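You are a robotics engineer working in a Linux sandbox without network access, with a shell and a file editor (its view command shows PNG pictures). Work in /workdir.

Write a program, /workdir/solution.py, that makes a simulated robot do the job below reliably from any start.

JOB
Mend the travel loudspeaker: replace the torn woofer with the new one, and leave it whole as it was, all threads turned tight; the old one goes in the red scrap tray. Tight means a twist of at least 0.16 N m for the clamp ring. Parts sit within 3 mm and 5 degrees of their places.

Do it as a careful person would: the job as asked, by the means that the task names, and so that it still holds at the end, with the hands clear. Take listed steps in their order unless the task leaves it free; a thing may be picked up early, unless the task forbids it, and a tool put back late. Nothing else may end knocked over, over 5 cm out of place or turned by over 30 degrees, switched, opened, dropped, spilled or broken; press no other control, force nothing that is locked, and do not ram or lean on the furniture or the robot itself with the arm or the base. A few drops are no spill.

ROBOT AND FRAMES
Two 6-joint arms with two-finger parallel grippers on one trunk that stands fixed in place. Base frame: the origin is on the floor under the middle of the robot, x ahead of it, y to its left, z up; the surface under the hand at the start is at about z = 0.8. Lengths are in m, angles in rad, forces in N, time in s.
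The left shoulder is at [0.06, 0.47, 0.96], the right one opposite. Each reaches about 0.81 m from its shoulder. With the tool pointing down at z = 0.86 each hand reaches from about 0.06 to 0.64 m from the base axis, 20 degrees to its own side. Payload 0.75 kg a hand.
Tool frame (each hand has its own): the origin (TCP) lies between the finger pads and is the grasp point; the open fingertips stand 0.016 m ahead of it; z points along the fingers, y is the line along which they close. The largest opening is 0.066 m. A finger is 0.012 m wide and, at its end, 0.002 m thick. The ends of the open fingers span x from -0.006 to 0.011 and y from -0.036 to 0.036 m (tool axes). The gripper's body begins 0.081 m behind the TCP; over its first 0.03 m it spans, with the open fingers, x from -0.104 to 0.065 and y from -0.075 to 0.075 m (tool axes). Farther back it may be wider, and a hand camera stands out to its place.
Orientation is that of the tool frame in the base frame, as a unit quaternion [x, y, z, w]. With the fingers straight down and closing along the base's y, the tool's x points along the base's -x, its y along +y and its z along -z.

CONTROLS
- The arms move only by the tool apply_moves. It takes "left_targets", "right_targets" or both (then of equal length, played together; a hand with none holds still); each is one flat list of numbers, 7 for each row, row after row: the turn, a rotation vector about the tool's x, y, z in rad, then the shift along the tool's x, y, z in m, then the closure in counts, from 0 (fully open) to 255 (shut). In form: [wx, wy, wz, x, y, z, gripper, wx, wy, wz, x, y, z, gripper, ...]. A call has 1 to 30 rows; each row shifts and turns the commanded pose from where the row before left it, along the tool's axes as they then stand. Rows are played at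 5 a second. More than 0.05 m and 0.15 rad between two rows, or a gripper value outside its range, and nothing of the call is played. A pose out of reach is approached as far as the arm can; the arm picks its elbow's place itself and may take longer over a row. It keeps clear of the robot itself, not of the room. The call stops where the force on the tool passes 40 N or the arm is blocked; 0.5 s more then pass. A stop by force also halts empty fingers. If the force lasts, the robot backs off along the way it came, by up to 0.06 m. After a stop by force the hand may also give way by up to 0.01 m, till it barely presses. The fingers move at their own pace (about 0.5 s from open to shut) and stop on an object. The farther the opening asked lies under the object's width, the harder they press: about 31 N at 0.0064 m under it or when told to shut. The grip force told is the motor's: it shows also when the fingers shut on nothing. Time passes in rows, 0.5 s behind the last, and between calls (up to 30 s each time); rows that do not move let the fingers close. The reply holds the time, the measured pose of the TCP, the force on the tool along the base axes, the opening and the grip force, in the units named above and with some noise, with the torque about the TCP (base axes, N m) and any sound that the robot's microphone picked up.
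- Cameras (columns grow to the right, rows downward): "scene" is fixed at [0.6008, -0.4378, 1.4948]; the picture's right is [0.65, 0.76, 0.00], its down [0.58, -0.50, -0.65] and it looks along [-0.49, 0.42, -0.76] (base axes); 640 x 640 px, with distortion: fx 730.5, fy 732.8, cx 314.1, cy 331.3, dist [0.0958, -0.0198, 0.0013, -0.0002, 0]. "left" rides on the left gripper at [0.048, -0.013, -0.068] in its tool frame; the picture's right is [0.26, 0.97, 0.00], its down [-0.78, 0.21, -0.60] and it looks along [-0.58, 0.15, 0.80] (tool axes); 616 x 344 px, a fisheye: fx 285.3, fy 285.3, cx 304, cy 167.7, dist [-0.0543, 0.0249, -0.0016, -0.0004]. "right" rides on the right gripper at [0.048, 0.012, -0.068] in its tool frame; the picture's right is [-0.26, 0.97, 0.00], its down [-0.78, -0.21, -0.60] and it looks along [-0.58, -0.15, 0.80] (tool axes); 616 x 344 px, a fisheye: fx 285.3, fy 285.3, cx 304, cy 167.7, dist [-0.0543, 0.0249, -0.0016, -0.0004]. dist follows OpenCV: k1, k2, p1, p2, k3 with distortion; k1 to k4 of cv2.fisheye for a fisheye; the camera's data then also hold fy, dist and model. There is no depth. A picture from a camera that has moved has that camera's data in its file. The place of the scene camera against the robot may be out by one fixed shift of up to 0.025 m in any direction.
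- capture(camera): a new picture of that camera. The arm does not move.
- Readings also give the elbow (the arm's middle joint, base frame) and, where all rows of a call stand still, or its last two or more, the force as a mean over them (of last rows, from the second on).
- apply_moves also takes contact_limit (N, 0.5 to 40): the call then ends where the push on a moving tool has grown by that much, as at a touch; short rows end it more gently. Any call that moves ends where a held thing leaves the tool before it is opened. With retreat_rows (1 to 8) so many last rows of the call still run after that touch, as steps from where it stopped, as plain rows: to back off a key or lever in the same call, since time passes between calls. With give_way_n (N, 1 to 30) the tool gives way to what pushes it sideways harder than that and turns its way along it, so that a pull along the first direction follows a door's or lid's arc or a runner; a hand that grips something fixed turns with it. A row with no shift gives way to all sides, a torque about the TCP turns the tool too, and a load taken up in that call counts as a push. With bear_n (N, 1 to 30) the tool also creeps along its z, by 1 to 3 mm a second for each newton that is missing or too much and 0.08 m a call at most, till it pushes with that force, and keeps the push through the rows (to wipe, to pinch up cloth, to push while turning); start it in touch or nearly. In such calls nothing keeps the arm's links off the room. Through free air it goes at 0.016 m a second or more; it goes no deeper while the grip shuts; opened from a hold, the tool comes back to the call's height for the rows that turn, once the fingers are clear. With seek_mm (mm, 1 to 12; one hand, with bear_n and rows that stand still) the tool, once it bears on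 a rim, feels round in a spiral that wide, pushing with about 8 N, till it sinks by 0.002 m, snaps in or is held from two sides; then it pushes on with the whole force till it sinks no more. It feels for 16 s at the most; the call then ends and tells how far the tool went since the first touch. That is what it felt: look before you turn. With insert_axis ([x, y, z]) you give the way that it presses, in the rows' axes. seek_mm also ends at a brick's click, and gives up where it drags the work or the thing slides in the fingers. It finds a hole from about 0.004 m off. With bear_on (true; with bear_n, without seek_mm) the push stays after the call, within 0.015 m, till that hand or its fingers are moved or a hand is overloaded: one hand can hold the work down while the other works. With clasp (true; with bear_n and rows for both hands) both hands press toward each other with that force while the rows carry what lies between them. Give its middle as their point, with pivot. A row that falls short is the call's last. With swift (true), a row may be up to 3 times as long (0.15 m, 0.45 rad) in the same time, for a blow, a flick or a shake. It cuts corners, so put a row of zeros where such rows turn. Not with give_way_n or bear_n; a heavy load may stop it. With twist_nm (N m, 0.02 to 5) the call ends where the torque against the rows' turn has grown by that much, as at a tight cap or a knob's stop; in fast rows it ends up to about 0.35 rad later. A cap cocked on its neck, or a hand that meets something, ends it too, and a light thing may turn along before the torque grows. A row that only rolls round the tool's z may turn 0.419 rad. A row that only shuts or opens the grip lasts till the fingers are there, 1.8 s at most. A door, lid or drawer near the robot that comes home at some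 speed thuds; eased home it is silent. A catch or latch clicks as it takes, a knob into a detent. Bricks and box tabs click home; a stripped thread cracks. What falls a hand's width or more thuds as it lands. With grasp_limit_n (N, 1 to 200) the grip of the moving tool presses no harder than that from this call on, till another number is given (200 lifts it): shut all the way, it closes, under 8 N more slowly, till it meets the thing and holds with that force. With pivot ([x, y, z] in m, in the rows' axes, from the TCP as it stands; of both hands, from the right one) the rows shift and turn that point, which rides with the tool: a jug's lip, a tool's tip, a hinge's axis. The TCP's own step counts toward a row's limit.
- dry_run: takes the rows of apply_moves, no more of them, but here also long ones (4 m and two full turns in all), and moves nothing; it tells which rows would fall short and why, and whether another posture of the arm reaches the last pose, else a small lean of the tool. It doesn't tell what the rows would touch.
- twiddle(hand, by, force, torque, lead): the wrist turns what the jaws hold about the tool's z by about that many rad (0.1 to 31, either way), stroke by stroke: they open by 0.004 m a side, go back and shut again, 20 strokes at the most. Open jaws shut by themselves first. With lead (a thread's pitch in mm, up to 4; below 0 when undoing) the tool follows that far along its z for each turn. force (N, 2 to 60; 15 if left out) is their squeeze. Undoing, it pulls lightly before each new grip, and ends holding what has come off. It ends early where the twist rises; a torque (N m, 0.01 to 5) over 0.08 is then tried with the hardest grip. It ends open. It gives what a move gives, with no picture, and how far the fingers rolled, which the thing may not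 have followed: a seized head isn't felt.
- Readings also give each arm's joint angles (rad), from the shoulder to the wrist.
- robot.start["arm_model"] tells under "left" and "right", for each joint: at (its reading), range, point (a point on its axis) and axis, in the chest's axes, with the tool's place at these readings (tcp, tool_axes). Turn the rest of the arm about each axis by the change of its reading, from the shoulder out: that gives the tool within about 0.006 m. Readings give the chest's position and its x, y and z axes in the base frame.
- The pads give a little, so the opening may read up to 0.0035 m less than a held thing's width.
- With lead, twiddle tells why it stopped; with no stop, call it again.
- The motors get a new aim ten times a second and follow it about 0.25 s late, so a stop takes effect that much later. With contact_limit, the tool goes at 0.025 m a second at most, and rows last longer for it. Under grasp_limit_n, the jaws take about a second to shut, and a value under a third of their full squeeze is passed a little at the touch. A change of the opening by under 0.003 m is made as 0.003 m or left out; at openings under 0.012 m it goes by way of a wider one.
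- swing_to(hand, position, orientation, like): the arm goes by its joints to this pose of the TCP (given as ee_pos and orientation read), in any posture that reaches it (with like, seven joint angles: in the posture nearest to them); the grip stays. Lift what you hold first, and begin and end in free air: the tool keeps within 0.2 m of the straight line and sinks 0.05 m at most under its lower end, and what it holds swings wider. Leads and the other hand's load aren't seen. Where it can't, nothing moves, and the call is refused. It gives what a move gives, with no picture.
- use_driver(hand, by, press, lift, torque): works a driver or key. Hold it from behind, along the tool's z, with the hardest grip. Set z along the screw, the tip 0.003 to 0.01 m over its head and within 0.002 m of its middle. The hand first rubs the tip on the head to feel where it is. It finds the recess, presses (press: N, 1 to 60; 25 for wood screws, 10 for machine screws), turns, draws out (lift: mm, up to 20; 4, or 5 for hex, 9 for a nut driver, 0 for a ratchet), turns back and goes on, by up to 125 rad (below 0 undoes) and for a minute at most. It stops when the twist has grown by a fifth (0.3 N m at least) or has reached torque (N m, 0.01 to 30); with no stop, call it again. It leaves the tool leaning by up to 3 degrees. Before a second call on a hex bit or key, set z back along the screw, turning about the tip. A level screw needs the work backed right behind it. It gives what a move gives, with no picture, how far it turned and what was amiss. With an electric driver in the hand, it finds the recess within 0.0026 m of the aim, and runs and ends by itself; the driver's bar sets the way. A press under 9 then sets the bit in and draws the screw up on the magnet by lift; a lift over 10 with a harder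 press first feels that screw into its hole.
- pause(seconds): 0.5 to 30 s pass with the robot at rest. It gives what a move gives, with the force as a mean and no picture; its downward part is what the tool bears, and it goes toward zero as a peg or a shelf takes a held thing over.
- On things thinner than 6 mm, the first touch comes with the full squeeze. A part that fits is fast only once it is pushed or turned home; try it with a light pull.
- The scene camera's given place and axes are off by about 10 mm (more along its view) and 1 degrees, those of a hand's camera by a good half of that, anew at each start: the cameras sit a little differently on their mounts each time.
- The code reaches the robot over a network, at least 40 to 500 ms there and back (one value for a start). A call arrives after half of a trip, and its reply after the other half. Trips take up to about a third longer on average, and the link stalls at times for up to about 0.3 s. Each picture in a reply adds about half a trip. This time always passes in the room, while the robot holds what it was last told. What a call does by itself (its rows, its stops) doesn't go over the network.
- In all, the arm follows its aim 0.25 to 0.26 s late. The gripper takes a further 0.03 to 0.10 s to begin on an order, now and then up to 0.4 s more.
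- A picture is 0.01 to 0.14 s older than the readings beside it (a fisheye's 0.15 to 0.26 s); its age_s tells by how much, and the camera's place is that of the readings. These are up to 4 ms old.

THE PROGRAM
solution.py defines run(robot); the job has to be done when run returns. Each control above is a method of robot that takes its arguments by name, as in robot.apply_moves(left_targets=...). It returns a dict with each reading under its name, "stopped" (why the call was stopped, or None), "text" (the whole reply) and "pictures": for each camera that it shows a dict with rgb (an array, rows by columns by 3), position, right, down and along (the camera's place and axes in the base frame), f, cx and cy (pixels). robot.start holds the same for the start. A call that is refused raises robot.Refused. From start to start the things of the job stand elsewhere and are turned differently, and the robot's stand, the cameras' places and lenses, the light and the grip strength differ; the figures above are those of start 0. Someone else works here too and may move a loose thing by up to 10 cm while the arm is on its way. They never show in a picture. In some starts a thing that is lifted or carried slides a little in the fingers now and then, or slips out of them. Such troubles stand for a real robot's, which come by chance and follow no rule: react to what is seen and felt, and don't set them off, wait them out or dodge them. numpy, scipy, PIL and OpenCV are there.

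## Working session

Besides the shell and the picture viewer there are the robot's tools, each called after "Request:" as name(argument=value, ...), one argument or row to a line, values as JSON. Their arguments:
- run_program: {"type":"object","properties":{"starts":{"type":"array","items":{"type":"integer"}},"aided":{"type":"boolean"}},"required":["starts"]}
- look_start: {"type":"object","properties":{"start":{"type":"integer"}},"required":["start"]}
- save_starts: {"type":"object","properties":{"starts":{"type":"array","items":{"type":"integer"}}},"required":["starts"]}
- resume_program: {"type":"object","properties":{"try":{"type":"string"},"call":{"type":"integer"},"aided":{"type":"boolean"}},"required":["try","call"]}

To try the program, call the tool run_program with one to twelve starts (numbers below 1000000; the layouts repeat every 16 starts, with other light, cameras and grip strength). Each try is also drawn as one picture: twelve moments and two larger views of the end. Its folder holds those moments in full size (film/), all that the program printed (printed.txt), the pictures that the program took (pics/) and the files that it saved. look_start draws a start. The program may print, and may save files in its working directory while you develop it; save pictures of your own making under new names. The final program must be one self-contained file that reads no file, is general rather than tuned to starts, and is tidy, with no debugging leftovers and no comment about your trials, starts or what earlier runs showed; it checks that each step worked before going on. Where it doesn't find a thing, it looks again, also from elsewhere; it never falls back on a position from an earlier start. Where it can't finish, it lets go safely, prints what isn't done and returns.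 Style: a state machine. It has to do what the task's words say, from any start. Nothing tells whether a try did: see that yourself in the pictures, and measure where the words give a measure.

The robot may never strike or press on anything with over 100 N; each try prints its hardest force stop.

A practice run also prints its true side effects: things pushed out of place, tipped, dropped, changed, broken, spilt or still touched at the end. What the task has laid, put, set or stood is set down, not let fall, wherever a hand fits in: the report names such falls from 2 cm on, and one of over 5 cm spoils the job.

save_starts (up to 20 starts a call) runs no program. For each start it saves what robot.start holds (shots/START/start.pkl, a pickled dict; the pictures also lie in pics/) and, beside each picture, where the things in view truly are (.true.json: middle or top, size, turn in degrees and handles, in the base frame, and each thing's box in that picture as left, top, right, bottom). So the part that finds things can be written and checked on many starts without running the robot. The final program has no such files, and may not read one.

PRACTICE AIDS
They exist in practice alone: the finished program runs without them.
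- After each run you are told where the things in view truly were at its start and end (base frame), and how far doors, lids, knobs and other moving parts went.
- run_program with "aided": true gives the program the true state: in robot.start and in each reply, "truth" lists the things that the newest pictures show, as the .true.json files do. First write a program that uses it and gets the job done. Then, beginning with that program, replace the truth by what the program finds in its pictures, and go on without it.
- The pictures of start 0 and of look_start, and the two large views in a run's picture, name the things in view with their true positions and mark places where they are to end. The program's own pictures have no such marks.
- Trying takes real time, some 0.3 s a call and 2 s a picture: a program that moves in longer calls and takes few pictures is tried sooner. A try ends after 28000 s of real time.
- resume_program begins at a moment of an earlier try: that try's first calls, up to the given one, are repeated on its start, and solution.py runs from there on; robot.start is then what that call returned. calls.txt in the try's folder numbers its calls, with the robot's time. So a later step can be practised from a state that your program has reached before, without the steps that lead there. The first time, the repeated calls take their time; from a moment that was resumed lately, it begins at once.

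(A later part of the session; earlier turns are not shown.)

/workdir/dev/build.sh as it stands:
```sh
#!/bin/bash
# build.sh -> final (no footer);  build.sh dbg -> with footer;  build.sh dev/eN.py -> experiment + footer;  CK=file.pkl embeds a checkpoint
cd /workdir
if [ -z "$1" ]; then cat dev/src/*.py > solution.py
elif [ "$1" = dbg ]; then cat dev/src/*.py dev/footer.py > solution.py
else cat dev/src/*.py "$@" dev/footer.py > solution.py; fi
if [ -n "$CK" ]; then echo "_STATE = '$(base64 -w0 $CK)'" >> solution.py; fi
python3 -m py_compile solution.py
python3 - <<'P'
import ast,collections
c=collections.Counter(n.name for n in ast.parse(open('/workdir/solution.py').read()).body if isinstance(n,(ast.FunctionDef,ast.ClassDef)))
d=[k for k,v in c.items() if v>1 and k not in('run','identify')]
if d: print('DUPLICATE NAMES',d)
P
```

```bash
cd /workdir; dev/build.sh; cp solution.py dev/solution_v105.py; rm -rf dev/src_v105; cp -r dev/src dev/src_v105; python3 -m pyflakes solution.py 2>&1 | head; wc -l solution.py; diff dev/solution_v097.py solution.py | head -400
```

```text
python3.13: No module named pyflakes
2668 solution.py
287a288,291
>     def steel(self):
>         return ramp(self.saturation, 0.3, 0.2) * (1 - self.teal) * ramp(self.smooth.max(0), 0.15, 0.25)
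> 
>     @cached_property
761c765
< TELLING = {GRILLE: ["holes"], RING: ["orange"], NEW: ["black", "yellow"], TORN: ["black"]}
---
> TELLING = {RING: ["orange"], NEW: ["black", "yellow"], TORN: ["black"]}
762a767
> LEAST_RIMS = (0.44, 0.19)
766c771,774
< ALL_AXES = np.concatenate([circle(int(32 * np.sin(tilt)) + 1) * np.sin(tilt) + Z * np.cos(tilt) for tilt in np.linspace(0, np.pi, 17)])
---
> ALL_AXES = np.concatenate([circle(int(32 * np.sin(tilt)) + 1) * np.sin(tilt) + Z * np.cos(tilt)
>                            for tilt in np.linspace(0, np.pi, 17)])
> LYING_AXES = np.r_[circle(24)[:12], [Z]]
> PROPPED_AXES = np.concatenate([LYING_AXES, *(circle(10) * np.sin(tilt) + Z * np.cos(tilt) for tilt in (0.3, 0.65, 1.05))])
820a829,833
> def rest_height(part, ups):
>     """How high the part's middle is above what it rests on, for each of these axes."""
>     return extent(part, ups)[0] - ups[:, 2] * part.height / 2
> 
> 
824a838,841
> def turned_over(part, frame):
>     return frame @ pose(-Z * part.height, about_y(np.pi))
> 
> 
894a912,966
> class Rims:
>     """Scores poses of the grille, whose steel has no colour to go by, from the edges that run along its outline."""
>     ANGLES = np.r_[np.tile(np.arange(28) * np.pi / 14, 2), np.repeat([0, np.pi], 6)][:, None]   # both rims, and the wall's sides
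>     LEVELS = np.r_[np.repeat([1, -1], 28), np.tile(np.linspace(-0.7, 0.7, 6), 2)][:, None]
> 
>     def __init__(self, view, blur):
>         self.view = view
>         slope = np.tensordot([1j, 1], np.gradient(np.log(cv2.GaussianBlur(cv2.medianBlur(view.grey, 5), (0, 0), 0.8) + 0.1)), 1)
>         sharp = np.tanh(np.maximum(abs(slope) - ndimage.gaussian_filter(abs(slope), 3), 0) / 0.012)
>         self.clear = view.clear * view.shows(np.indices(slope.shape[::-1]).T, 5)
>         self.edges = ndimage.gaussian_filter(np.exp(2j * np.angle(slope)) * sharp * self.clear, blur) * np.hypot(1, blur)
> 
>     def votes(self, middles, ups):
>         """For each pose, the votes of the outline's points, the lengths that they stand for, and their pixels.
>         Of the rim that faces the camera, the inner edge counts as well as the outer."""
>         view, eye, middles, ups = self.view, self.view.frame[:3, 3], middles[..., None, :], ups[..., None, :]
>         side, on_rim = unit(np.cross(ups, eye - middles)), abs(self.LEVELS) == 1
>         outward = side * np.cos(self.ANGLES) + np.cross(ups, side) * np.sin(self.ANGLES)
>         points = middles + outward * GRILLE.radius + ups * self.LEVELS * GRILLE.height / 2
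>         near_rim = on_rim & (((eye - points) * ups * self.LEVELS).sum(-1, keepdims=True) > 0)
>         shown = near_rim | ~on_rim | (((eye - points) * outward).sum(-1, keepdims=True) > 0)
>         pixels = view.pixels(np.stack([points, points - 0.002 * outward * near_rim]))
>         along = (view.pixels(points + 0.001 * np.where(on_rim, np.cross(ups, outward), ups)) - pixels[0]) @ [1, 1j]
>         votes = np.minimum(-(sample(self.edges, pixels) * np.exp(-2j * np.angle(along))).real.min(0), 0.8)
>         return votes * sample(view.steel, 0.8 * pixels[0] + 0.2 * view.pixels(middles)), abs(along) * shown[..., 0], pixels[0]
> 
>     def score(self, middles, ups):
>         votes, lengths, _ = self.votes(middles, ups)
>         return np.average(votes, -1, lengths)
> 
>     def scan(self, middles, ups):
>         return np.array([self.score(*pair) for pair in zip(middles, ups)])
> 
>     def match(self, middle, up):
>         """The mean vote, and that of the three worst among eight sectors."""
>         votes, lengths, pixels = self.votes(middle, up)
>         sectors = (np.angle((pixels - pixels.mean(0)) @ [1, 1j]) * 4 / np.pi).round().astype(int) % 8
>         sums = np.bincount(sectors, votes * lengths, 8)
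>         totals = np.bincount(sectors, lengths * sample(self.clear, pixels), 8)
>         return sums.sum() / (totals.sum() + 1), np.sort(sums / (totals + 1))[:3].mean()
> 
> 
> def face_of(views, middle, axis, believed):
>     """Which way along its axis the grille faces. On its edge, the far side of the end in view shows either holes
>     or the inner wall; where that tells nothing, it faces as was believed."""
>     vote = 0.05 * believed @ axis
>     for view in views if abs(axis[2]) < 0.7 else ():
>         sight = unit(view.frame[:3, 3] - middle)
>         slant = axis @ sight
>         far_side = middle + np.sign(slant) * axis * GRILLE.height / 2 - 0.016 * unit(sight - slant * axis)
>         holes = sample(evidence(view, "holes"), view.pixels(apply(pose(far_side, axes_along(axis)), circle(12) * 0.004)))
>         vote += slant * (abs(slant) > 0.1) * min(holes.mean() + 0.7, 0.3)
>     return np.copysign(1, vote) * axis
> 
> 
897c969
<     centre = middle_of(part, guess)
---
>     centre, by_rims = middle_of(part, guess), part is GRILLE and not on_case(part, guess)
900,902d971
<     def rest_height(ups):
<         return extent(part, ups)[0] - ups[:, 2] * part.height / 2
< 
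906c975
<     ups = ALL_AXES if any_tilt else guess[None, :3, 2]
---
>     ups = (PROPPED_AXES if by_rims else ALL_AXES) if any_tilt else guess[None, :3, 2]
909,910c978,980
<     middles = places + Z * rest_height(ups)[:, None, None]
<     scores = np.mean([Window(view, part, centre, 1.3 * part.radius + reach, 49).scan(middles, ups) for view in views], axis=0)
---
>     middles = places + Z * rest_height(part, ups)[:, None, None]
>     judges = [Rims(view, 2.0) if by_rims else Window(view, part, centre, 1.3 * part.radius + reach, 49) for view in views]
>     scores = np.mean([judge.scan(middles, ups) for judge in judges], axis=0)
913c983
<     windows = [Window(view, part, middles[0], 1.3 * part.radius + 0.008, 41) for view in views]
---
>     judges = [Rims(view, 0.8) if by_rims else Window(view, part, middles[0], 1.3 * part.radius + 0.008, 41) for view in views]
919,920c989,990
<         foot = middles[:, 2] - rest_height(ups)
<         score = np.mean([window.score(middles, ups) for window in windows], axis=0)
---
>         foot = middles[:, 2] - rest_height(part, ups)
>         score = np.mean([judge.score(middles, ups) for judge in judges], axis=0)
923,924c993,1008
<     match = np.mean([window.match(middles[0], ups[0]) for window in windows], axis=0) + [0.0, edge_slack]
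<     return placed(middles[0], axes_along(ups[0]), -Z * part.height / 2) if all(match > LEAST_MATCH[part]) else None
---
>     match = np.mean([judge.match(middles[0], ups[0]) for judge in judges], axis=0) + [0.0, edge_slack]
>     if not all(match > (LEAST_RIMS if by_rims else LEAST_MATCH[part])):
>         return None
>     up = face_of(views, middles[0], ups[0], guess[:3, 2]) if by_rims else ups[0]
>     return placed(middles[0], axes_along(up), -Z * part.height / 2)
> 
> 
> def locate_grille(views, guess):
>     """The pose of the grille on the bench, if each view by itself shows it so; lying flat, it is taken to be on its face."""
>     frames = [locate([view], GRILLE, guess, 0.025, edge_slack=0.06) for view in views]
>     if any(frame is None for frame in frames):
>         return None
>     middles, axes = np.array([middle_of(GRILLE, frame) for frame in frames]), np.array(frames)[:, :3, 2]
>     if np.ptp(middles, axis=0).max() > 0.012 or abs(axes[0] @ axes[-1]) < np.cos(0.3):
>         return None
>     return placed(middles[-1], axes_along(face_of(views, middles.mean(0), axes[-1], -Z)), -Z * GRILLE.height / 2)
928,929c1012,1013
<     """The pose of a part that may lie anyhow: from its sharp marks where its top faces up, else from its whole shape."""
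<     frame = locate(views, part, guess, 0.025)
---
>     """The pose of a part that may lie anyhow: from its sharp marks where they face up, else from its whole shape."""
>     frame = locate_grille(views, guess) if part is GRILLE and not on_case(part, guess) else locate(views, part, guess, 0.025)
932a1017,1018
>     if part is GRILLE and rough[2, 2] < 0:
>         rough = turned_over(part, rough)
938a1025,1026
>             if seen and part is GRILLE and upright(seen.frame) and seen.frame[2, 3] < TABLE + 0.008:
>                 return pose(seen.frame[:3, 3] - Z * 0.002, about_y(np.pi))      # these are its holes seen from inside
943c1031
<     """Points on the bench at which the view shows a patch of the part's size and look."""
---
>     """Points on the bench at which the view shows a patch of the part's size and look, or an outline like the grille's."""
946,951c1034,1044
<     image = cv2.GaussianBlur(np.max([evidence(view, look) for look in TELLING[part]], axis=0), (0, 0), 1.0)
<     shown = (view.shows(pixels) * sample(view.clear, pixels)).reshape(MAP_SHAPE)
<     plan, size = sample(image, pixels).reshape(MAP_SHAPE) * shown, part.radius / MAP_STEP
<     inner, outer = (ndimage.gaussian_filter(plan, width) / (ndimage.gaussian_filter(shown, width) + 0.05)
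<                     for width in (0.7 * size, 2 * size))
<     patch = (inner - outer) * shown
---
>     shown, size = (view.shows(pixels) * sample(view.clear, pixels)).reshape(MAP_SHAPE), part.radius / MAP_STEP
>     if part is GRILLE:
>         patch, tried = 0 * shown, (shown > 0) & (np.indices(MAP_SHAPE).sum(0) % 2 > 0)
>         middles = MAP[tried.ravel()] + Z * rest_height(part, LYING_AXES)[:, None, None]
>         patch[tried] = Rims(view, 2.0).scan(middles, LYING_AXES).max(0) - 0.1
>     else:
>         image = cv2.GaussianBlur(np.max([evidence(view, look) for look in TELLING[part]], axis=0), (0, 0), 1.0)
>         plan = sample(image, pixels).reshape(MAP_SHAPE) * shown
>         inner, outer = (ndimage.gaussian_filter(plan, width) / (ndimage.gaussian_filter(shown, width) + 0.05)
>                         for width in (0.7 * size, 2 * size))
>         patch = (inner - outer) * shown
1279a1373,1380
> def lead_in(part, frame, tool, clearance):
>     """The shift that draws the tool back till its tips are that far above the part.
>     A fallen part stays in sight if the fingers come to it lengthwise."""
>     back = Z if upright(frame) else tool[:3, 2] / tool[2, 2]
>     top = frame[2, 3] + (0.0 if upright(frame) else extent(part, frame[:3, 2])[1])
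>     return back * (top - apply(tool, lowest_corner(tool[:3, :3]))[2] + clearance)
> 
> 
1433a1535,1539
>     def is_label(self, part, frame):
>         """Whether what was taken for the grille lies within the case: the label has much the outline of it on its edge."""
>         return part is GRILLE and not on_case(part, frame) and any(
>             solid.owner is SPEAKER and solid.distance(middle_of(part, frame)) < 0 for solid in self.solids())
> 
1447c1553
<         starts = [start for start in starts if view.shows(view.pixels(start[:3, 3]), 15)
---
>         starts = [start for start in starts if view.shows(view.pixels(start[:3, 3]), 5)
1451c1557
<             if frame is not None and not self.taken(frame[:3, 3], part):
---
>             if frame is not None and not self.taken(frame[:3, 3], part) and not self.is_label(part, frame):
1595a1702,1708
>     def stances_round(self, part, frame, tools):
>         """The stances for those of the tool's poses that the hand can take up and come to, the easiest first."""
>         solids = self.cell.obstacles(part, frame)
>         found = by_ease(self.stance(tool, solids, opening_for(part, frame)) for tool in tools)
>         return [stance for stance in found if upright(frame)
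>                 or posture_ok(self.joints_for(shifted(stance.tool, lead_in(part, frame, stance.tool, 0.025))), 0.03)]
> 
1597,1598c1710,1711
<         """Stances round the part, the easiest first."""
<         solids, headings = self.cell.obstacles(part, frame), HEADINGS
---
>         """Stances round the part; across its axis if it is tilted."""
>         headings = HEADINGS
1601,1602c1714
<         tools = [grasp_pose(part, frame, hand_axes(*angles)) for angles in grid(headings, leans)]
<         return by_ease(self.stance(tool, solids, opening_for(part, frame)) for tool in tools)
---
>         return self.stances_round(part, frame, [grasp_pose(part, frame, hand_axes(*angles)) for angles in grid(headings, leans)])
1607c1719
<         found = by_ease(self.stance(tool, self.cell.obstacles(part, frame), opening_for(part, frame)) for tool in tools)
---
>         found = self.stances_round(part, frame, tools)
1749c1861
<             slack = 0.2 * (cell.where[part] is Place.TRAY)      # against the red, its colours are proof enough
---
>             slack = 0.2 * (cell.where[part] is Place.TRAY or part is GRILLE)    # these needn't show edges all round
1776c1888
<         """Bring the open fingers round the part, and return its pose. A fallen part stays in sight if they come lengthwise."""
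---
>         """Bring the open fingers round the part, and return its pose."""
1778,1780d1889
<         back = Z if upright(known) else axes[:, 2] / axes[2, 2]
<         top = known[2, 3] + (0.0 if upright(known) else extent(part, known[:3, 2])[1])
<         depth = top - apply(stance.tool, lowest_corner(axes))[2]
1783c1892
<         self.travel(self.joints_for(shifted(stance.tool, back * (depth + 0.025))))
---
>         self.travel(self.joints_for(shifted(stance.tool, lead_in(part, known, stance.tool, 0.025))))
1785c1894
<         if apart(frame[:3, 3], known[:3, 3]) > 0.02:
---
>         if apart(frame[:3, 3], known[:3, 3]) > 0.02 or frame[:3, 2] @ known[:3, 2] < 0:
1787c1896
<         self.move(shifted(tool_for(part, frame, axes), back * (depth + 0.007)), rest=1)
---
>         self.move(shifted(tool_for(part, frame, axes), lead_in(part, known, stance.tool, 0.007)), rest=1)
2153c2262
<                     if frame is not None:
---
>                     if frame is not None and not cell.is_label(part, frame):
```

Request:
run_program(
  starts=[148,149,150,151,152,153,154,155,156,157,158,159],
)

```text
start 148: the program ran to its end; ended at 856 s after 437 calls; force stops 0; side effects: none; picture: runs/105_start148/film.png
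truly, at the start (base frame, m): travel loudspeaker middle [0.527, 0.093, 0.824], turned -115.0 degrees; new woofer middle [0.39, -0.08, 0.812], turned -119.0 degrees; clamp ring middle [0.54, 0.121, 0.851], turned -115.0 degrees; round grille middle [0.54, 0.121, 0.852], turned -115.0 degrees; torn woofer middle [0.54, 0.121, 0.843], turned -115.0 degrees; red scrap tray top [0.44, 0.24, 0.804], turned -87.0 degrees; scrap tray middle [0.44, 0.24, 0.812], turned -87.0 degrees
truly, at the end (base frame, m): travel loudspeaker middle [0.525, 0.093, 0.824], turned -117.0 degrees; new woofer middle [0.54, 0.12, 0.843], turned -68.0 degrees; clamp ring middle [0.54, 0.121, 0.851], turned -48.0 degrees; round grille middle [0.54, 0.121, 0.852], turned -115.0 degrees; torn woofer middle [0.445, 0.238, 0.816], turned -84.0 degrees; red scrap tray top [0.442, 0.239, 0.804], turned -87.0 degrees; scrap tray middle [0.442, 0.239, 0.812], turned -87.0 degrees
truly, parts that move: glue drying box power key slides from 0 (shut) to 2 (open) mm: -0 at the start, -0 to -0 on the way, -0 at the end
The loudspeaker is mended.

start 149: the program ran to its end; ended at 776 s after 511 calls; force stops 0; side effects: none; picture: runs/105_start149/film.png
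truly, at the start (base frame, m): travel loudspeaker middle [0.327, -0.013, 0.824], turned -65.0 degrees; new woofer middle [0.236, -0.193, 0.812], turned -7.0 degrees; clamp ring middle [0.314, 0.015, 0.851], turned -65.0 degrees; round grille middle [0.314, 0.015, 0.852], turned -65.0 degrees; torn woofer middle [0.314, 0.015, 0.843], turned -65.0 degrees; red scrap tray top [0.29, 0.19, 0.804], turned -87.0 degrees; scrap tray middle [0.29, 0.19, 0.812], turned -87.0 degrees; index card middle [0.54, 0.215, 0.801], turned 0.0 degrees; bottom cover middle [0.601, -0.05, 0.802], turned -88.0 degrees; screw tray middle [0.55, -0.355, 0.804], turned -90.0 degrees; fault note middle [0.61, 0.07, 0.802], turned -82.0 degrees; rubber stamp middle [0.645, 0.185, 0.833], turned -90.0 degrees; battery link middle [0.574, -0.389, 0.804], turned -82.0 degrees; right-channel speaker middle [0.652, -0.342, 0.805], turned -90.0 degrees
truly, at the end (base frame, m): travel loudspeaker middle [0.326, -0.011, 0.824], turned -65.0 degrees; new woofer middle [0.313, 0.017, 0.843], turned -8.0 degrees; clamp ring middle [0.313, 0.017, 0.851], turned -6.0 degrees; round grille middle [0.313, 0.017, 0.852], turned -65.0 degrees; torn woofer middle [0.29, 0.187, 0.816], turned 18.0 degrees; red scrap tray top [0.291, 0.19, 0.804], turned -87.0 degrees; screw tray middle [0.55, -0.355, 0.804], turned -90.0 degrees; battery link middle [0.574, -0.389, 0.804], turned -82.0 degrees; scrap tray middle [0.291, 0.19, 0.812], turned -87.0 degrees; laptop middle [0.613, -0.65, 0.813], turned -90.0 degrees; laptop lid middle [0.611, -0.65, 0.802], turned to -0.0 degrees (shut 0.0, open 125.0); index card middle [0.54, 0.215, 0.801], turned 0.0 degrees; right-channel speaker middle [0.652, -0.342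, 0.805], turned -90.0 degrees; port board middle [0.682, -0.492, 0.817], turned -90.0 degrees; left-channel speaker middle [0.634, -0.703, 0.825], turned -59.0 degrees
truly, parts that move: laptop lid turns from 0 (shut) to 125 (open) degrees: -0 at the start, -0 to -0 on the way, -0 at the end; glue drying box power key slides from 0 (shut) to 2 (open) mm: -0 at the start, -0 to -0 on the way, -0 at the end
put the torn woofer in the scrap tray: the scrap tray is not where it was
set the grille on: the left hand doesn't get to its place
The loudspeaker is mended.

start 150: the program ran to its end; ended at 720 s after 426 calls; force stops 0; side effects: none; picture: runs/105_start150/film.png
truly, at the start (base frame, m): travel loudspeaker middle [0.36, -0.161, 0.824], turned -75.0 degrees; new woofer middle [0.262, -0.065, 0.812], turned 167.0 degrees; clamp ring middle [0.352, -0.132, 0.851], turned -75.0 degrees; round grille middle [0.352, -0.132, 0.852], turned -75.0 degrees; torn woofer middle [0.352, -0.132, 0.843], turned -75.0 degrees; red scrap tray top [0.326, 0.034, 0.804], turned 96.0 degrees; scrap tray middle [0.326, 0.034, 0.812], turned 96.0 degrees; screw tray middle [0.55, -0.355, 0.804], turned -90.0 degrees; battery link middle [0.574, -0.389, 0.804], turned -82.0 degrees; index card middle [0.54, 0.215, 0.801], turned 0.0 degrees; fault note middle [0.61, 0.07, 0.802], turned -82.0 degrees; bottom cover middle [0.601, -0.05, 0.802], turned -88.0 degrees; right-channel speaker middle [0.652, -0.342, 0.805], turned -90.0 degrees
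truly, at the end (base frame, m): travel loudspeaker middle [0.357, -0.163, 0.824], turned -80.0 degrees; new woofer middle [0.353, -0.132, 0.843], turned -160.0 degrees; clamp ring middle [0.352, -0.132, 0.851], turned -58.0 degrees; round grille middle [0.352, -0.132, 0.852], turned -80.0 degrees; torn woofer middle [0.328, 0.036, 0.816], turned -120.0 degrees; red scrap tray top [0.326, 0.035, 0.804], turned 96.0 degrees; screw tray middle [0.55, -0.355, 0.804], turned -90.0 degrees; battery link middle [0.574, -0.389, 0.804], turned -82.0 degrees; board screw middle [0.564, -0.328, 0.805], turned -50.0 degrees; board screw middle [0.564, -0.309, 0.805], turned -90.0 degrees; board screw middle [0.58, -0.332, 0.805], turned 30.0 degrees; board screw middle [0.58, -0.313, 0.805], turned -10.0 degrees; laptop middle [0.613, -0.65, 0.813], turned -90.0 degrees; laptop lid middle [0.611, -0.65, 0.802], turned to -0.0 degrees (shut 0.0, open 125.0); index card middle [0.54, 0.215, 0.801], turned 0.0 degrees; port board middle [0.682, -0.492, 0.817], turned -90.0 degrees
truly, parts that move: laptop lid turns from 0 (shut) to 125 (open) degrees: -0 at the start, -0 to -0 on the way, -0 at the end; glue drying box power key slides from 0 (shut) to 2 (open) mm: -0 at the start, -0 to -0 on the way, -0 at the end
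put the new woofer in: the new woofer stands elsewhere than planned for
The loudspeaker is mended.

start 151: the program ran to its end; ended at 667 s after 406 calls; force stops 0; side effects: none; picture: runs/105_start151/film.png
truly, at the start (base frame, m): travel loudspeaker middle [0.281, -0.079, 0.824], turned -51.0 degrees; new woofer middle [0.247, -0.197, 0.812], turned 12.0 degrees; clamp ring middle [0.261, -0.055, 0.851], turned -51.0 degrees; round grille middle [0.261, -0.055, 0.852], turned -51.0 degrees; torn woofer middle [0.261, -0.055, 0.843], turned -51.0 degrees; red scrap tray top [0.29, 0.14, 0.804], turned -87.0 degrees; scrap tray middle [0.29, 0.14, 0.812], turned -87.0 degrees; index card middle [0.54, 0.165, 0.801], turned 0.0 degrees; fault note middle [0.61, 0.02, 0.802], turned -82.0 degrees; bottom cover middle [0.601, -0.1, 0.802], turned -88.0 degrees; rubber stamp middle [0.645, 0.135, 0.833], turned -90.0 degrees
truly, at the end (base frame, m): travel loudspeaker middle [0.28, -0.078, 0.824], turned -53.0 degrees; new woofer middle [0.262, -0.053, 0.843], turned 14.0 degrees; clamp ring middle [0.261, -0.054, 0.851], turned -19.0 degrees; round grille middle [0.261, -0.054, 0.852], turned -53.0 degrees; torn woofer middle [0.292, 0.139, 0.816], turned -119.0 degrees; red scrap tray top [0.29, 0.14, 0.804], turned -87.0 degrees; screw tray middle [0.55, -0.405, 0.804], turned -90.0 degrees; battery link middle [0.574, -0.439, 0.804], turned -82.0 degrees; right-channel speaker middle [0.652, -0.392, 0.805], turned -90.0 degrees; laptop middle [0.613, -0.7, 0.813], turned -90.0 degrees; port board middle [0.682, -0.542, 0.817], turned -90.0 degrees; scrap tray middle [0.29, 0.14, 0.812], turned -87.0 degrees; laptop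 lid middle [0.611, -0.7, 0.802], turned to -0.0 degrees (shut 0.0, open 125.0); index card middle [0.54, 0.165, 0.801], turned 0.0 degrees
truly, parts that move: laptop lid turns from 0 (shut) to 125 (open) degrees: -0 at the start, -0 to -0 on the way, -0 at the end; glue drying box power key slides from 0 (shut) to 2 (open) mm: -0 at the start, -0 to -0 on the way, -0 at the end
The loudspeaker is mended.

start 152: the program ran to its end; ended at 689 s after 402 calls; force stops 0; side effects: none; picture: runs/105_start152/film.png
truly, at the start (base frame, m): travel loudspeaker middle [0.359, -0.045, 0.824], turned -19.0 degrees; new woofer middle [0.354, -0.183, 0.812], turned 61.0 degrees; clamp ring middle [0.33, -0.035, 0.851], turned -19.0 degrees; round grille middle [0.33, -0.035, 0.852], turned -19.0 degrees; torn woofer middle [0.33, -0.035, 0.843], turned -19.0 degrees; red scrap tray top [0.29, 0.19, 0.804], turned -87.0 degrees; scrap tray middle [0.29, 0.19, 0.812], turned -87.0 degrees; bottom cover middle [0.601, -0.05, 0.802], turned -88.0 degrees; screw tray middle [0.55, -0.355, 0.804], turned -90.0 degrees; index card middle [0.54, 0.215, 0.801], turned 0.0 degrees; fault note middle [0.61, 0.07, 0.802], turned -82.0 degrees; right-channel speaker middle [0.652, -0.342, 0.805], turned -90.0 degrees; rubber stamp middle [0.645, 0.185, 0.833], turned -90.0 degrees
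truly, at the end (base frame, m): travel loudspeaker middle [0.359, -0.047, 0.824], turned -22.0 degrees; new woofer middle [0.331, -0.035, 0.843], turned 69.0 degrees; clamp ring middle [0.33, -0.036, 0.851], turned -33.0 degrees; round grille middle [0.33, -0.036, 0.852], turned -21.0 degrees; torn woofer middle [0.293, 0.188, 0.816], turned -120.0 degrees; red scrap tray top [0.29, 0.19, 0.804], turned -87.0 degrees; screw tray middle [0.55, -0.355, 0.804], turned -90.0 degrees; battery link middle [0.574, -0.389, 0.804], turned -82.0 degrees; board screw middle [0.564, -0.328, 0.805], turned -50.0 degrees; board screw middle [0.564, -0.309, 0.805], turned -90.0 degrees; board screw middle [0.58, -0.332, 0.805], turned 30.0 degrees; board screw middle [0.58, -0.313, 0.805], turned -10.0 degrees; scrap tray middle [0.29, 0.19, 0.812], turned -87.0 degrees; laptop middle [0.613, -0.65, 0.813], turned -90.0 degrees; laptop lid middle [0.611, -0.65, 0.802], turned to -0.0 degrees (shut 0.0, open 125.0); right-channel speaker middle [0.652, -0.342, 0.805], turned -90.0 degrees
truly, parts that move: laptop lid turns from 0 (shut) to 125 (open) degrees: -0 at the start, -0 to -0 on the way, -0 at the end; glue drying box power key slides from 0 (shut) to 2 (open) mm: -0 at the start, -0 to -0 on the way, -0 at the end
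set the clamp ring on its thread: the clamp ring is not where it was
The loudspeaker is mended.

start 153: the program ran to its end; ended at 796 s after 473 calls; force stops 0; side effects: none; picture: runs/105_start153/film.png
truly, at the start (base frame, m): travel loudspeaker middle [0.503, 0.066, 0.824], turned -94.0 degrees; new woofer middle [0.41, -0.142, 0.812], turned 23.0 degrees; clamp ring middle [0.505, 0.097, 0.851], turned -94.0 degrees; round grille middle [0.505, 0.097, 0.852], turned -94.0 degrees; torn woofer middle [0.505, 0.097, 0.843], turned -94.0 degrees; red scrap tray top [0.39, 0.19, 0.804], turned -87.0 degrees; scrap tray middle [0.39, 0.19, 0.812], turned -87.0 degrees; index card middle [0.64, 0.215, 0.801], turned 0.0 degrees; fault note middle [0.71, 0.07, 0.802], turned -82.0 degrees; rubber stamp middle [0.745, 0.185, 0.833], turned -90.0 degrees; bottom cover middle [0.701, -0.05, 0.802], turned -88.0 degrees
truly, at the end (base frame, m): travel loudspeaker middle [0.488, 0.08, 0.824], turned -93.0 degrees; new woofer middle [0.49, 0.11, 0.843], turned 138.0 degrees; clamp ring middle [0.49, 0.111, 0.851], turned -19.0 degrees; round grille middle [0.49, 0.111, 0.852], turned -93.0 degrees; torn woofer middle [0.392, 0.188, 0.816], turned -60.0 degrees; red scrap tray top [0.391, 0.189, 0.804], turned -87.0 degrees; scrap tray middle [0.391, 0.189, 0.812], turned -87.0 degrees; screw tray middle [0.65, -0.355, 0.804], turned -90.0 degrees; battery link middle [0.674, -0.389, 0.804], turned -82.0 degrees; laptop middle [0.713, -0.65, 0.813], turned -90.0 degrees
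truly, parts that move: glue drying box power key slides from 0 (shut) to 2 (open) mm: -0 at the start, -0 to -0 on the way, -0 at the end
put the new woofer in: the new woofer is not where it was
The loudspeaker is mended.

start 154: the program ran to its end; ended at 658 s after 378 calls; force stops 0; side effects: none; picture: runs/105_start154/film.png
truly, at the start (base frame, m): travel loudspeaker middle [0.297, -0.164, 0.824], turned -97.0 degrees; new woofer middle [0.456, -0.228, 0.812], turned 34.0 degrees; clamp ring middle [0.3, -0.133, 0.851], turned -97.0 degrees; round grille middle [0.3, -0.133, 0.852], turned -97.0 degrees; torn woofer middle [0.3, -0.133, 0.843], turned -97.0 degrees; red scrap tray top [0.427, -0.083, 0.804], turned 130.0 degrees; scrap tray middle [0.427, -0.083, 0.812], turned 130.0 degrees; index card middle [0.59, 0.065, 0.801], turned 0.0 degrees
truly, at the end (base frame, m): travel loudspeaker middle [0.294, -0.165, 0.824], turned -100.0 degrees; new woofer middle [0.299, -0.134, 0.843], turned 54.0 degrees; clamp ring middle [0.299, -0.135, 0.851], turned -118.0 degrees; round grille middle [0.299, -0.135, 0.852], turned -100.0 degrees; torn woofer middle [0.429, -0.083, 0.816], turned -89.0 degrees; red scrap tray top [0.427, -0.083, 0.804], turned 130.0 degrees; screw tray middle [0.6, -0.505, 0.804], turned -90.0 degrees; battery link middle [0.624, -0.539, 0.804], turned -82.0 degrees; right-channel speaker middle [0.702, -0.492, 0.805], turned -90.0 degrees
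truly, parts that move: glue drying box power key slides from 0 (shut) to 2 (open) mm: -0 at the start, -0 to -0 on the way, -0 at the end
The loudspeaker is mended.

start 155: the program ran to its end; ended at 638 s after 389 calls; force stops 0; side effects: none; picture: runs/105_start155/film.png
truly, at the start (base frame, m): travel loudspeaker middle [0.324, 0.084, 0.824], turned -91.0 degrees; new woofer middle [0.441, 0.09, 0.812], turned 147.0 degrees; clamp ring middle [0.324, 0.115, 0.851], turned -91.0 degrees; round grille middle [0.324, 0.115, 0.852], turned -91.0 degrees; torn woofer middle [0.324, 0.115, 0.843], turned -91.0 degrees; red scrap tray top [0.34, 0.24, 0.804], turned -87.0 degrees; scrap tray middle [0.34, 0.24, 0.812], turned -87.0 degrees; index card middle [0.59, 0.265, 0.801], turned 0.0 degrees; bottom cover middle [0.651, 0.0, 0.802], turned -88.0 degrees
truly, at the end (base frame, m): travel loudspeaker middle [0.322, 0.085, 0.824], turned -94.0 degrees; new woofer middle [0.324, 0.115, 0.843], turned 172.0 degrees; clamp ring middle [0.324, 0.116, 0.851], turned 8.0 degrees; round grille middle [0.324, 0.116, 0.852], turned -94.0 degrees; torn woofer middle [0.341, 0.237, 0.816], turned -60.0 degrees; red scrap tray top [0.34, 0.24, 0.804], turned -87.0 degrees; scrap tray middle [0.34, 0.24, 0.812], turned -87.0 degrees; screw tray middle [0.6, -0.305, 0.804], turned -90.0 degrees; laptop middle [0.663, -0.6, 0.813], turned -90.0 degrees; battery link middle [0.624, -0.339, 0.804], turned -82.0 degrees; index card middle [0.59, 0.265, 0.801], turned 0.0 degrees; board screw middle [0.614, -0.278, 0.805], turned -50.0 degrees; laptop lid middle [0.661, -0.6, 0.802], turned to -0.0 degrees (shut 0.0, open 125.0); board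 screw middle [0.63, -0.282, 0.805], turned 30.0 degrees; left-channel speaker middle [0.684, -0.653, 0.825], turned -59.0 degrees
truly, parts that move: laptop lid turns from 0 (shut) to 125 (open) degrees: -0 at the start, -0 to -0 on the way, -0 at the end; glue drying box power key slides from 0 (shut) to 2 (open) mm: -0 at the start, -0 to -0 on the way, -0 at the end
The loudspeaker is mended.

start 156: the program ran to its end; ended at 622 s after 388 calls; force stops 0; side effects: none; picture: runs/105_start156/film.png
truly, at the start (base frame, m): travel loudspeaker middle [0.349, -0.016, 0.824], turned -83.0 degrees; new woofer middle [0.248, 0.019, 0.812], turned 157.0 degrees; clamp ring middle [0.345, 0.015, 0.851], turned -83.0 degrees; round grille middle [0.345, 0.015, 0.852], turned -83.0 degrees; torn woofer middle [0.345, 0.015, 0.843], turned -83.0 degrees; red scrap tray top [0.34, 0.14, 0.804], turned -87.0 degrees; scrap tray middle [0.34, 0.14, 0.812], turned -87.0 degrees; bottom cover middle [0.651, -0.1, 0.802], turned -88.0 degrees; fault note middle [0.66, 0.02, 0.802], turned -82.0 degrees; index card middle [0.59, 0.165, 0.801], turned 0.0 degrees
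truly, at the end (base frame, m): travel loudspeaker middle [0.347, -0.014, 0.824], turned -83.0 degrees; new woofer middle [0.343, 0.017, 0.843], turned 168.0 degrees; clamp ring middle [0.343, 0.017, 0.851], turned 18.0 degrees; round grille middle [0.343, 0.017, 0.852], turned -83.0 degrees; torn woofer middle [0.342, 0.138, 0.816], turned -60.0 degrees; red scrap tray top [0.341, 0.139, 0.804], turned -87.0 degrees; screw tray middle [0.6, -0.405, 0.804], turned -90.0 degrees; battery link middle [0.624, -0.439, 0.804], turned -82.0 degrees; scrap tray middle [0.341, 0.139, 0.812], turned -87.0 degrees; right-channel speaker middle [0.702, -0.392, 0.805], turned -90.0 degrees; laptop middle [0.663, -0.7, 0.813], turned -90.0 degrees
truly, parts that move: glue drying box power key slides from 0 (shut) to 2 (open) mm: -0 at the start, -0 to -0 on the way, -0 at the end
The loudspeaker is mended.

start 157: the program ran to its end; ended at 800 s after 453 calls; force stops 0; side effects: none; picture: runs/105_start157/film.png
truly, at the start (base frame, m): travel loudspeaker middle [0.495, -0.091, 0.824], turned -46.0 degrees; new woofer middle [0.378, -0.041, 0.812], turned 29.0 degrees; clamp ring middle [0.474, -0.068, 0.851], turned -46.0 degrees; round grille middle [0.474, -0.068, 0.852], turned -46.0 degrees; torn woofer middle [0.474, -0.068, 0.843], turned -46.0 degrees; red scrap tray top [0.475, 0.15, 0.804], turned 71.0 degrees; scrap tray middle [0.475, 0.15, 0.812], turned 71.0 degrees; screw tray middle [0.7, -0.355, 0.804], turned -90.0 degrees
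truly, at the end (base frame, m): travel loudspeaker middle [0.485, -0.098, 0.824], turned -44.0 degrees; new woofer middle [0.463, -0.077, 0.843], turned -12.0 degrees; clamp ring middle [0.463, -0.077, 0.851], turned 23.0 degrees; round grille middle [0.463, -0.077, 0.852], turned -43.0 degrees; torn woofer middle [0.476, 0.149, 0.816], turned 12.0 degrees; red scrap tray top [0.476, 0.15, 0.804], turned 71.0 degrees; scrap tray middle [0.476, 0.15, 0.812], turned 71.0 degrees; screw tray middle [0.7, -0.355, 0.804], turned -90.0 degrees
The loudspeaker is mended.

start 158: the program ran to its end; ended at 699 s after 407 calls; force stops 0; side effects: none; picture: runs/105_start158/film.png
truly, at the start (base frame, m): travel loudspeaker middle [0.432, 0.021, 0.824], turned -139.0 degrees; new woofer middle [0.494, -0.106, 0.812], turned -63.0 degrees; clamp ring middle [0.456, 0.042, 0.851], turned -139.0 degrees; round grille middle [0.456, 0.042, 0.852], turned -139.0 degrees; torn woofer middle [0.456, 0.042, 0.843], turned -139.0 degrees; red scrap tray top [0.39, 0.24, 0.804], turned -87.0 degrees; scrap tray middle [0.39, 0.24, 0.812], turned -87.0 degrees
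truly, at the end (base frame, m): travel loudspeaker middle [0.419, 0.04, 0.824], turned -136.0 degrees; new woofer middle [0.442, 0.062, 0.843], turned -90.0 degrees; clamp ring middle [0.441, 0.062, 0.851], turned 107.0 degrees; round grille middle [0.441, 0.062, 0.852], turned -136.0 degrees; torn woofer middle [0.392, 0.239, 0.816], turned -29.0 degrees; red scrap tray top [0.39, 0.24, 0.804], turned -87.0 degrees; scrap tray middle [0.39, 0.24, 0.812], turned -87.0 degrees; screw tray middle [0.65, -0.305, 0.804], turned -90.0 degrees; battery link middle [0.674, -0.339, 0.804], turned -82.0 degrees; laptop middle [0.713, -0.6, 0.813], turned -90.0 degrees; index card middle [0.64, 0.265, 0.801], turned 0.0 degrees; board screw middle [0.664, -0.278, 0.805], turned -50.0 degrees
truly, parts that move: glue drying box power key slides from 0 (shut) to 2 (open) mm: -0 at the start, -0 to -0 on the way, -0 at the end
The loudspeaker is mended.

start 159: the program ran to its end; ended at 701 s after 434 calls; force stops 0; side effects: none; picture: runs/105_start159/film.png
truly, at the start (base frame, m): travel loudspeaker middle [0.357, -0.253, 0.824], turned -103.0 degrees; new woofer middle [0.253, -0.205, 0.812], turned 77.0 degrees; clamp ring middle [0.364, -0.223, 0.851], turned -103.0 degrees; round grille middle [0.364, -0.223, 0.852], turned -103.0 degrees; torn woofer middle [0.364, -0.223, 0.843], turned -103.0 degrees; red scrap tray top [0.335, 0.01, 0.804], turned -33.0 degrees; scrap tray middle [0.335, 0.01, 0.812], turned -33.0 degrees; index card middle [0.54, 0.115, 0.801], turned 0.0 degrees; fault note middle [0.61, -0.03, 0.802], turned -82.0 degrees; bottom cover middle [0.601, -0.15, 0.802], turned -88.0 degrees; screw tray middle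 [0.55, -0.455, 0.804], turned -90.0 degrees; battery link middle [0.574, -0.489, 0.804], turned -82.0 degrees; rubber stamp middle [0.645, 0.085, 0.833], turned -90.0 degrees
truly, at the end (base frame, m): travel loudspeaker middle [0.359, -0.252, 0.824], turned -100.0 degrees; new woofer middle [0.364, -0.222, 0.843], turned 72.0 degrees; clamp ring middle [0.364, -0.222, 0.851], turned -82.0 degrees; round grille middle [0.364, -0.222, 0.852], turned -100.0 degrees; torn woofer middle [0.335, 0.01, 0.816], turned -51.0 degrees; red scrap tray top [0.335, 0.01, 0.804], turned -33.0 degrees; screw tray middle [0.55, -0.455, 0.804], turned -90.0 degrees; battery link middle [0.574, -0.489, 0.804], turned -82.0 degrees; right-channel speaker middle [0.652, -0.442, 0.805], turned -90.0 degrees; port board middle [0.682, -0.592, 0.817], turned -90.0 degrees; laptop middle [0.613, -0.75, 0.813], turned -90.0 degrees
truly, parts that move: glue drying box power key slides from 0 (shut) to 2 (open) mm: -0 at the start, -0 to -0 on the way, -0 at the end; glue drying box lid turns from 0 (shut) to 100 (open) degrees: -0 at the start, -0 to -0 on the way, -0 at the end
The loudspeaker is mended.
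```

View /workdir/runs/105_start149/film.png

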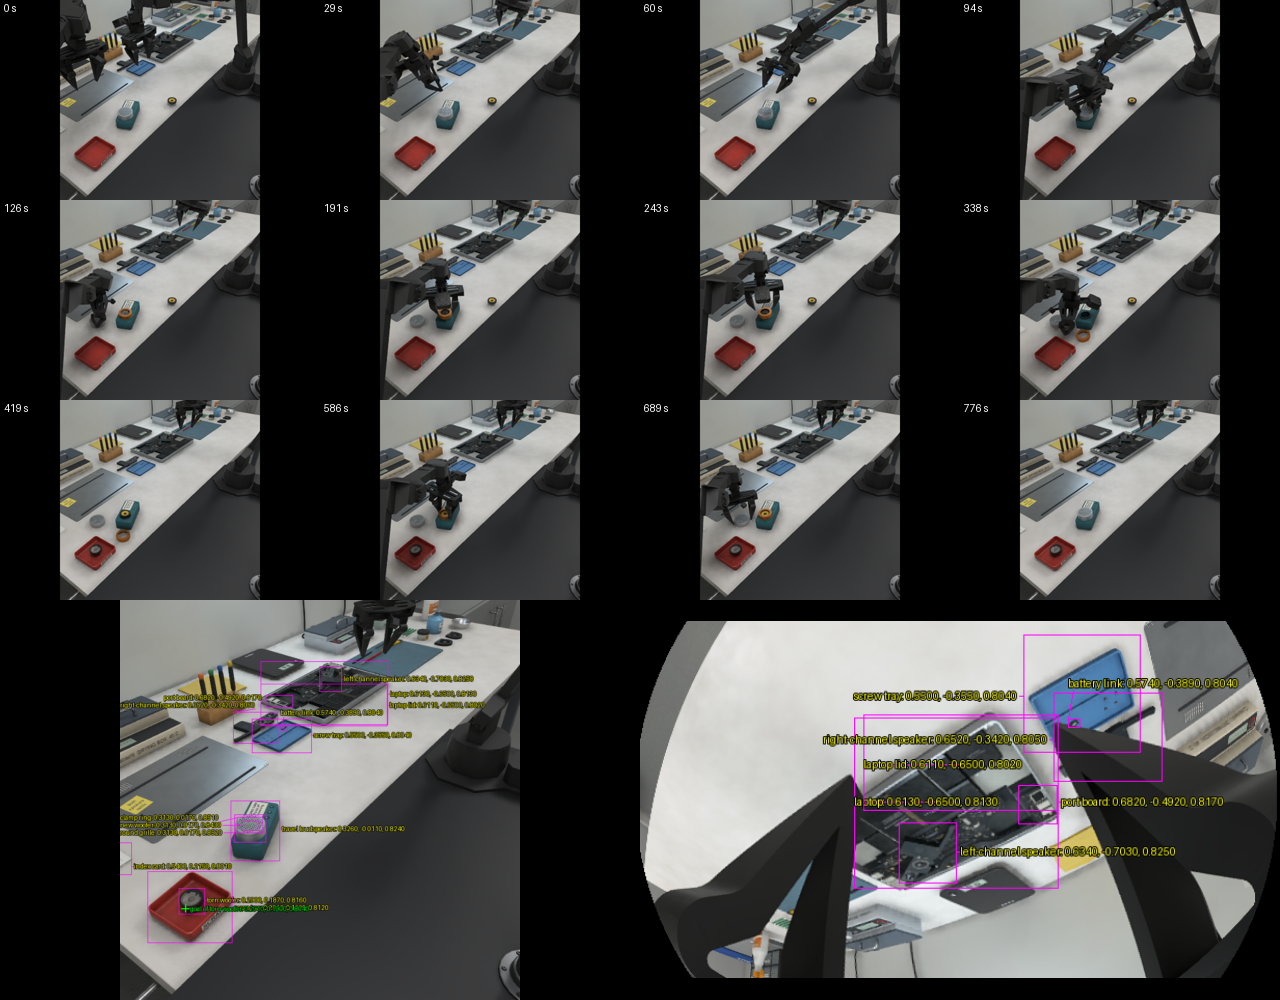

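```bash
cd /workdir; ls runs/105_start149; cat runs/105_start149/printed.txt; grep -n -i "twist\|twiddle" runs/105_start149/calls.txt | tail -8 | cut -c1-400
```

```text
calls.txt
film
film.png
pics
printed.txt
solution.py
put the torn woofer in the scrap tray: the scrap tray is not where it was
set the grille on: the left hand doesn't get to its place
The loudspeaker is mended.
```

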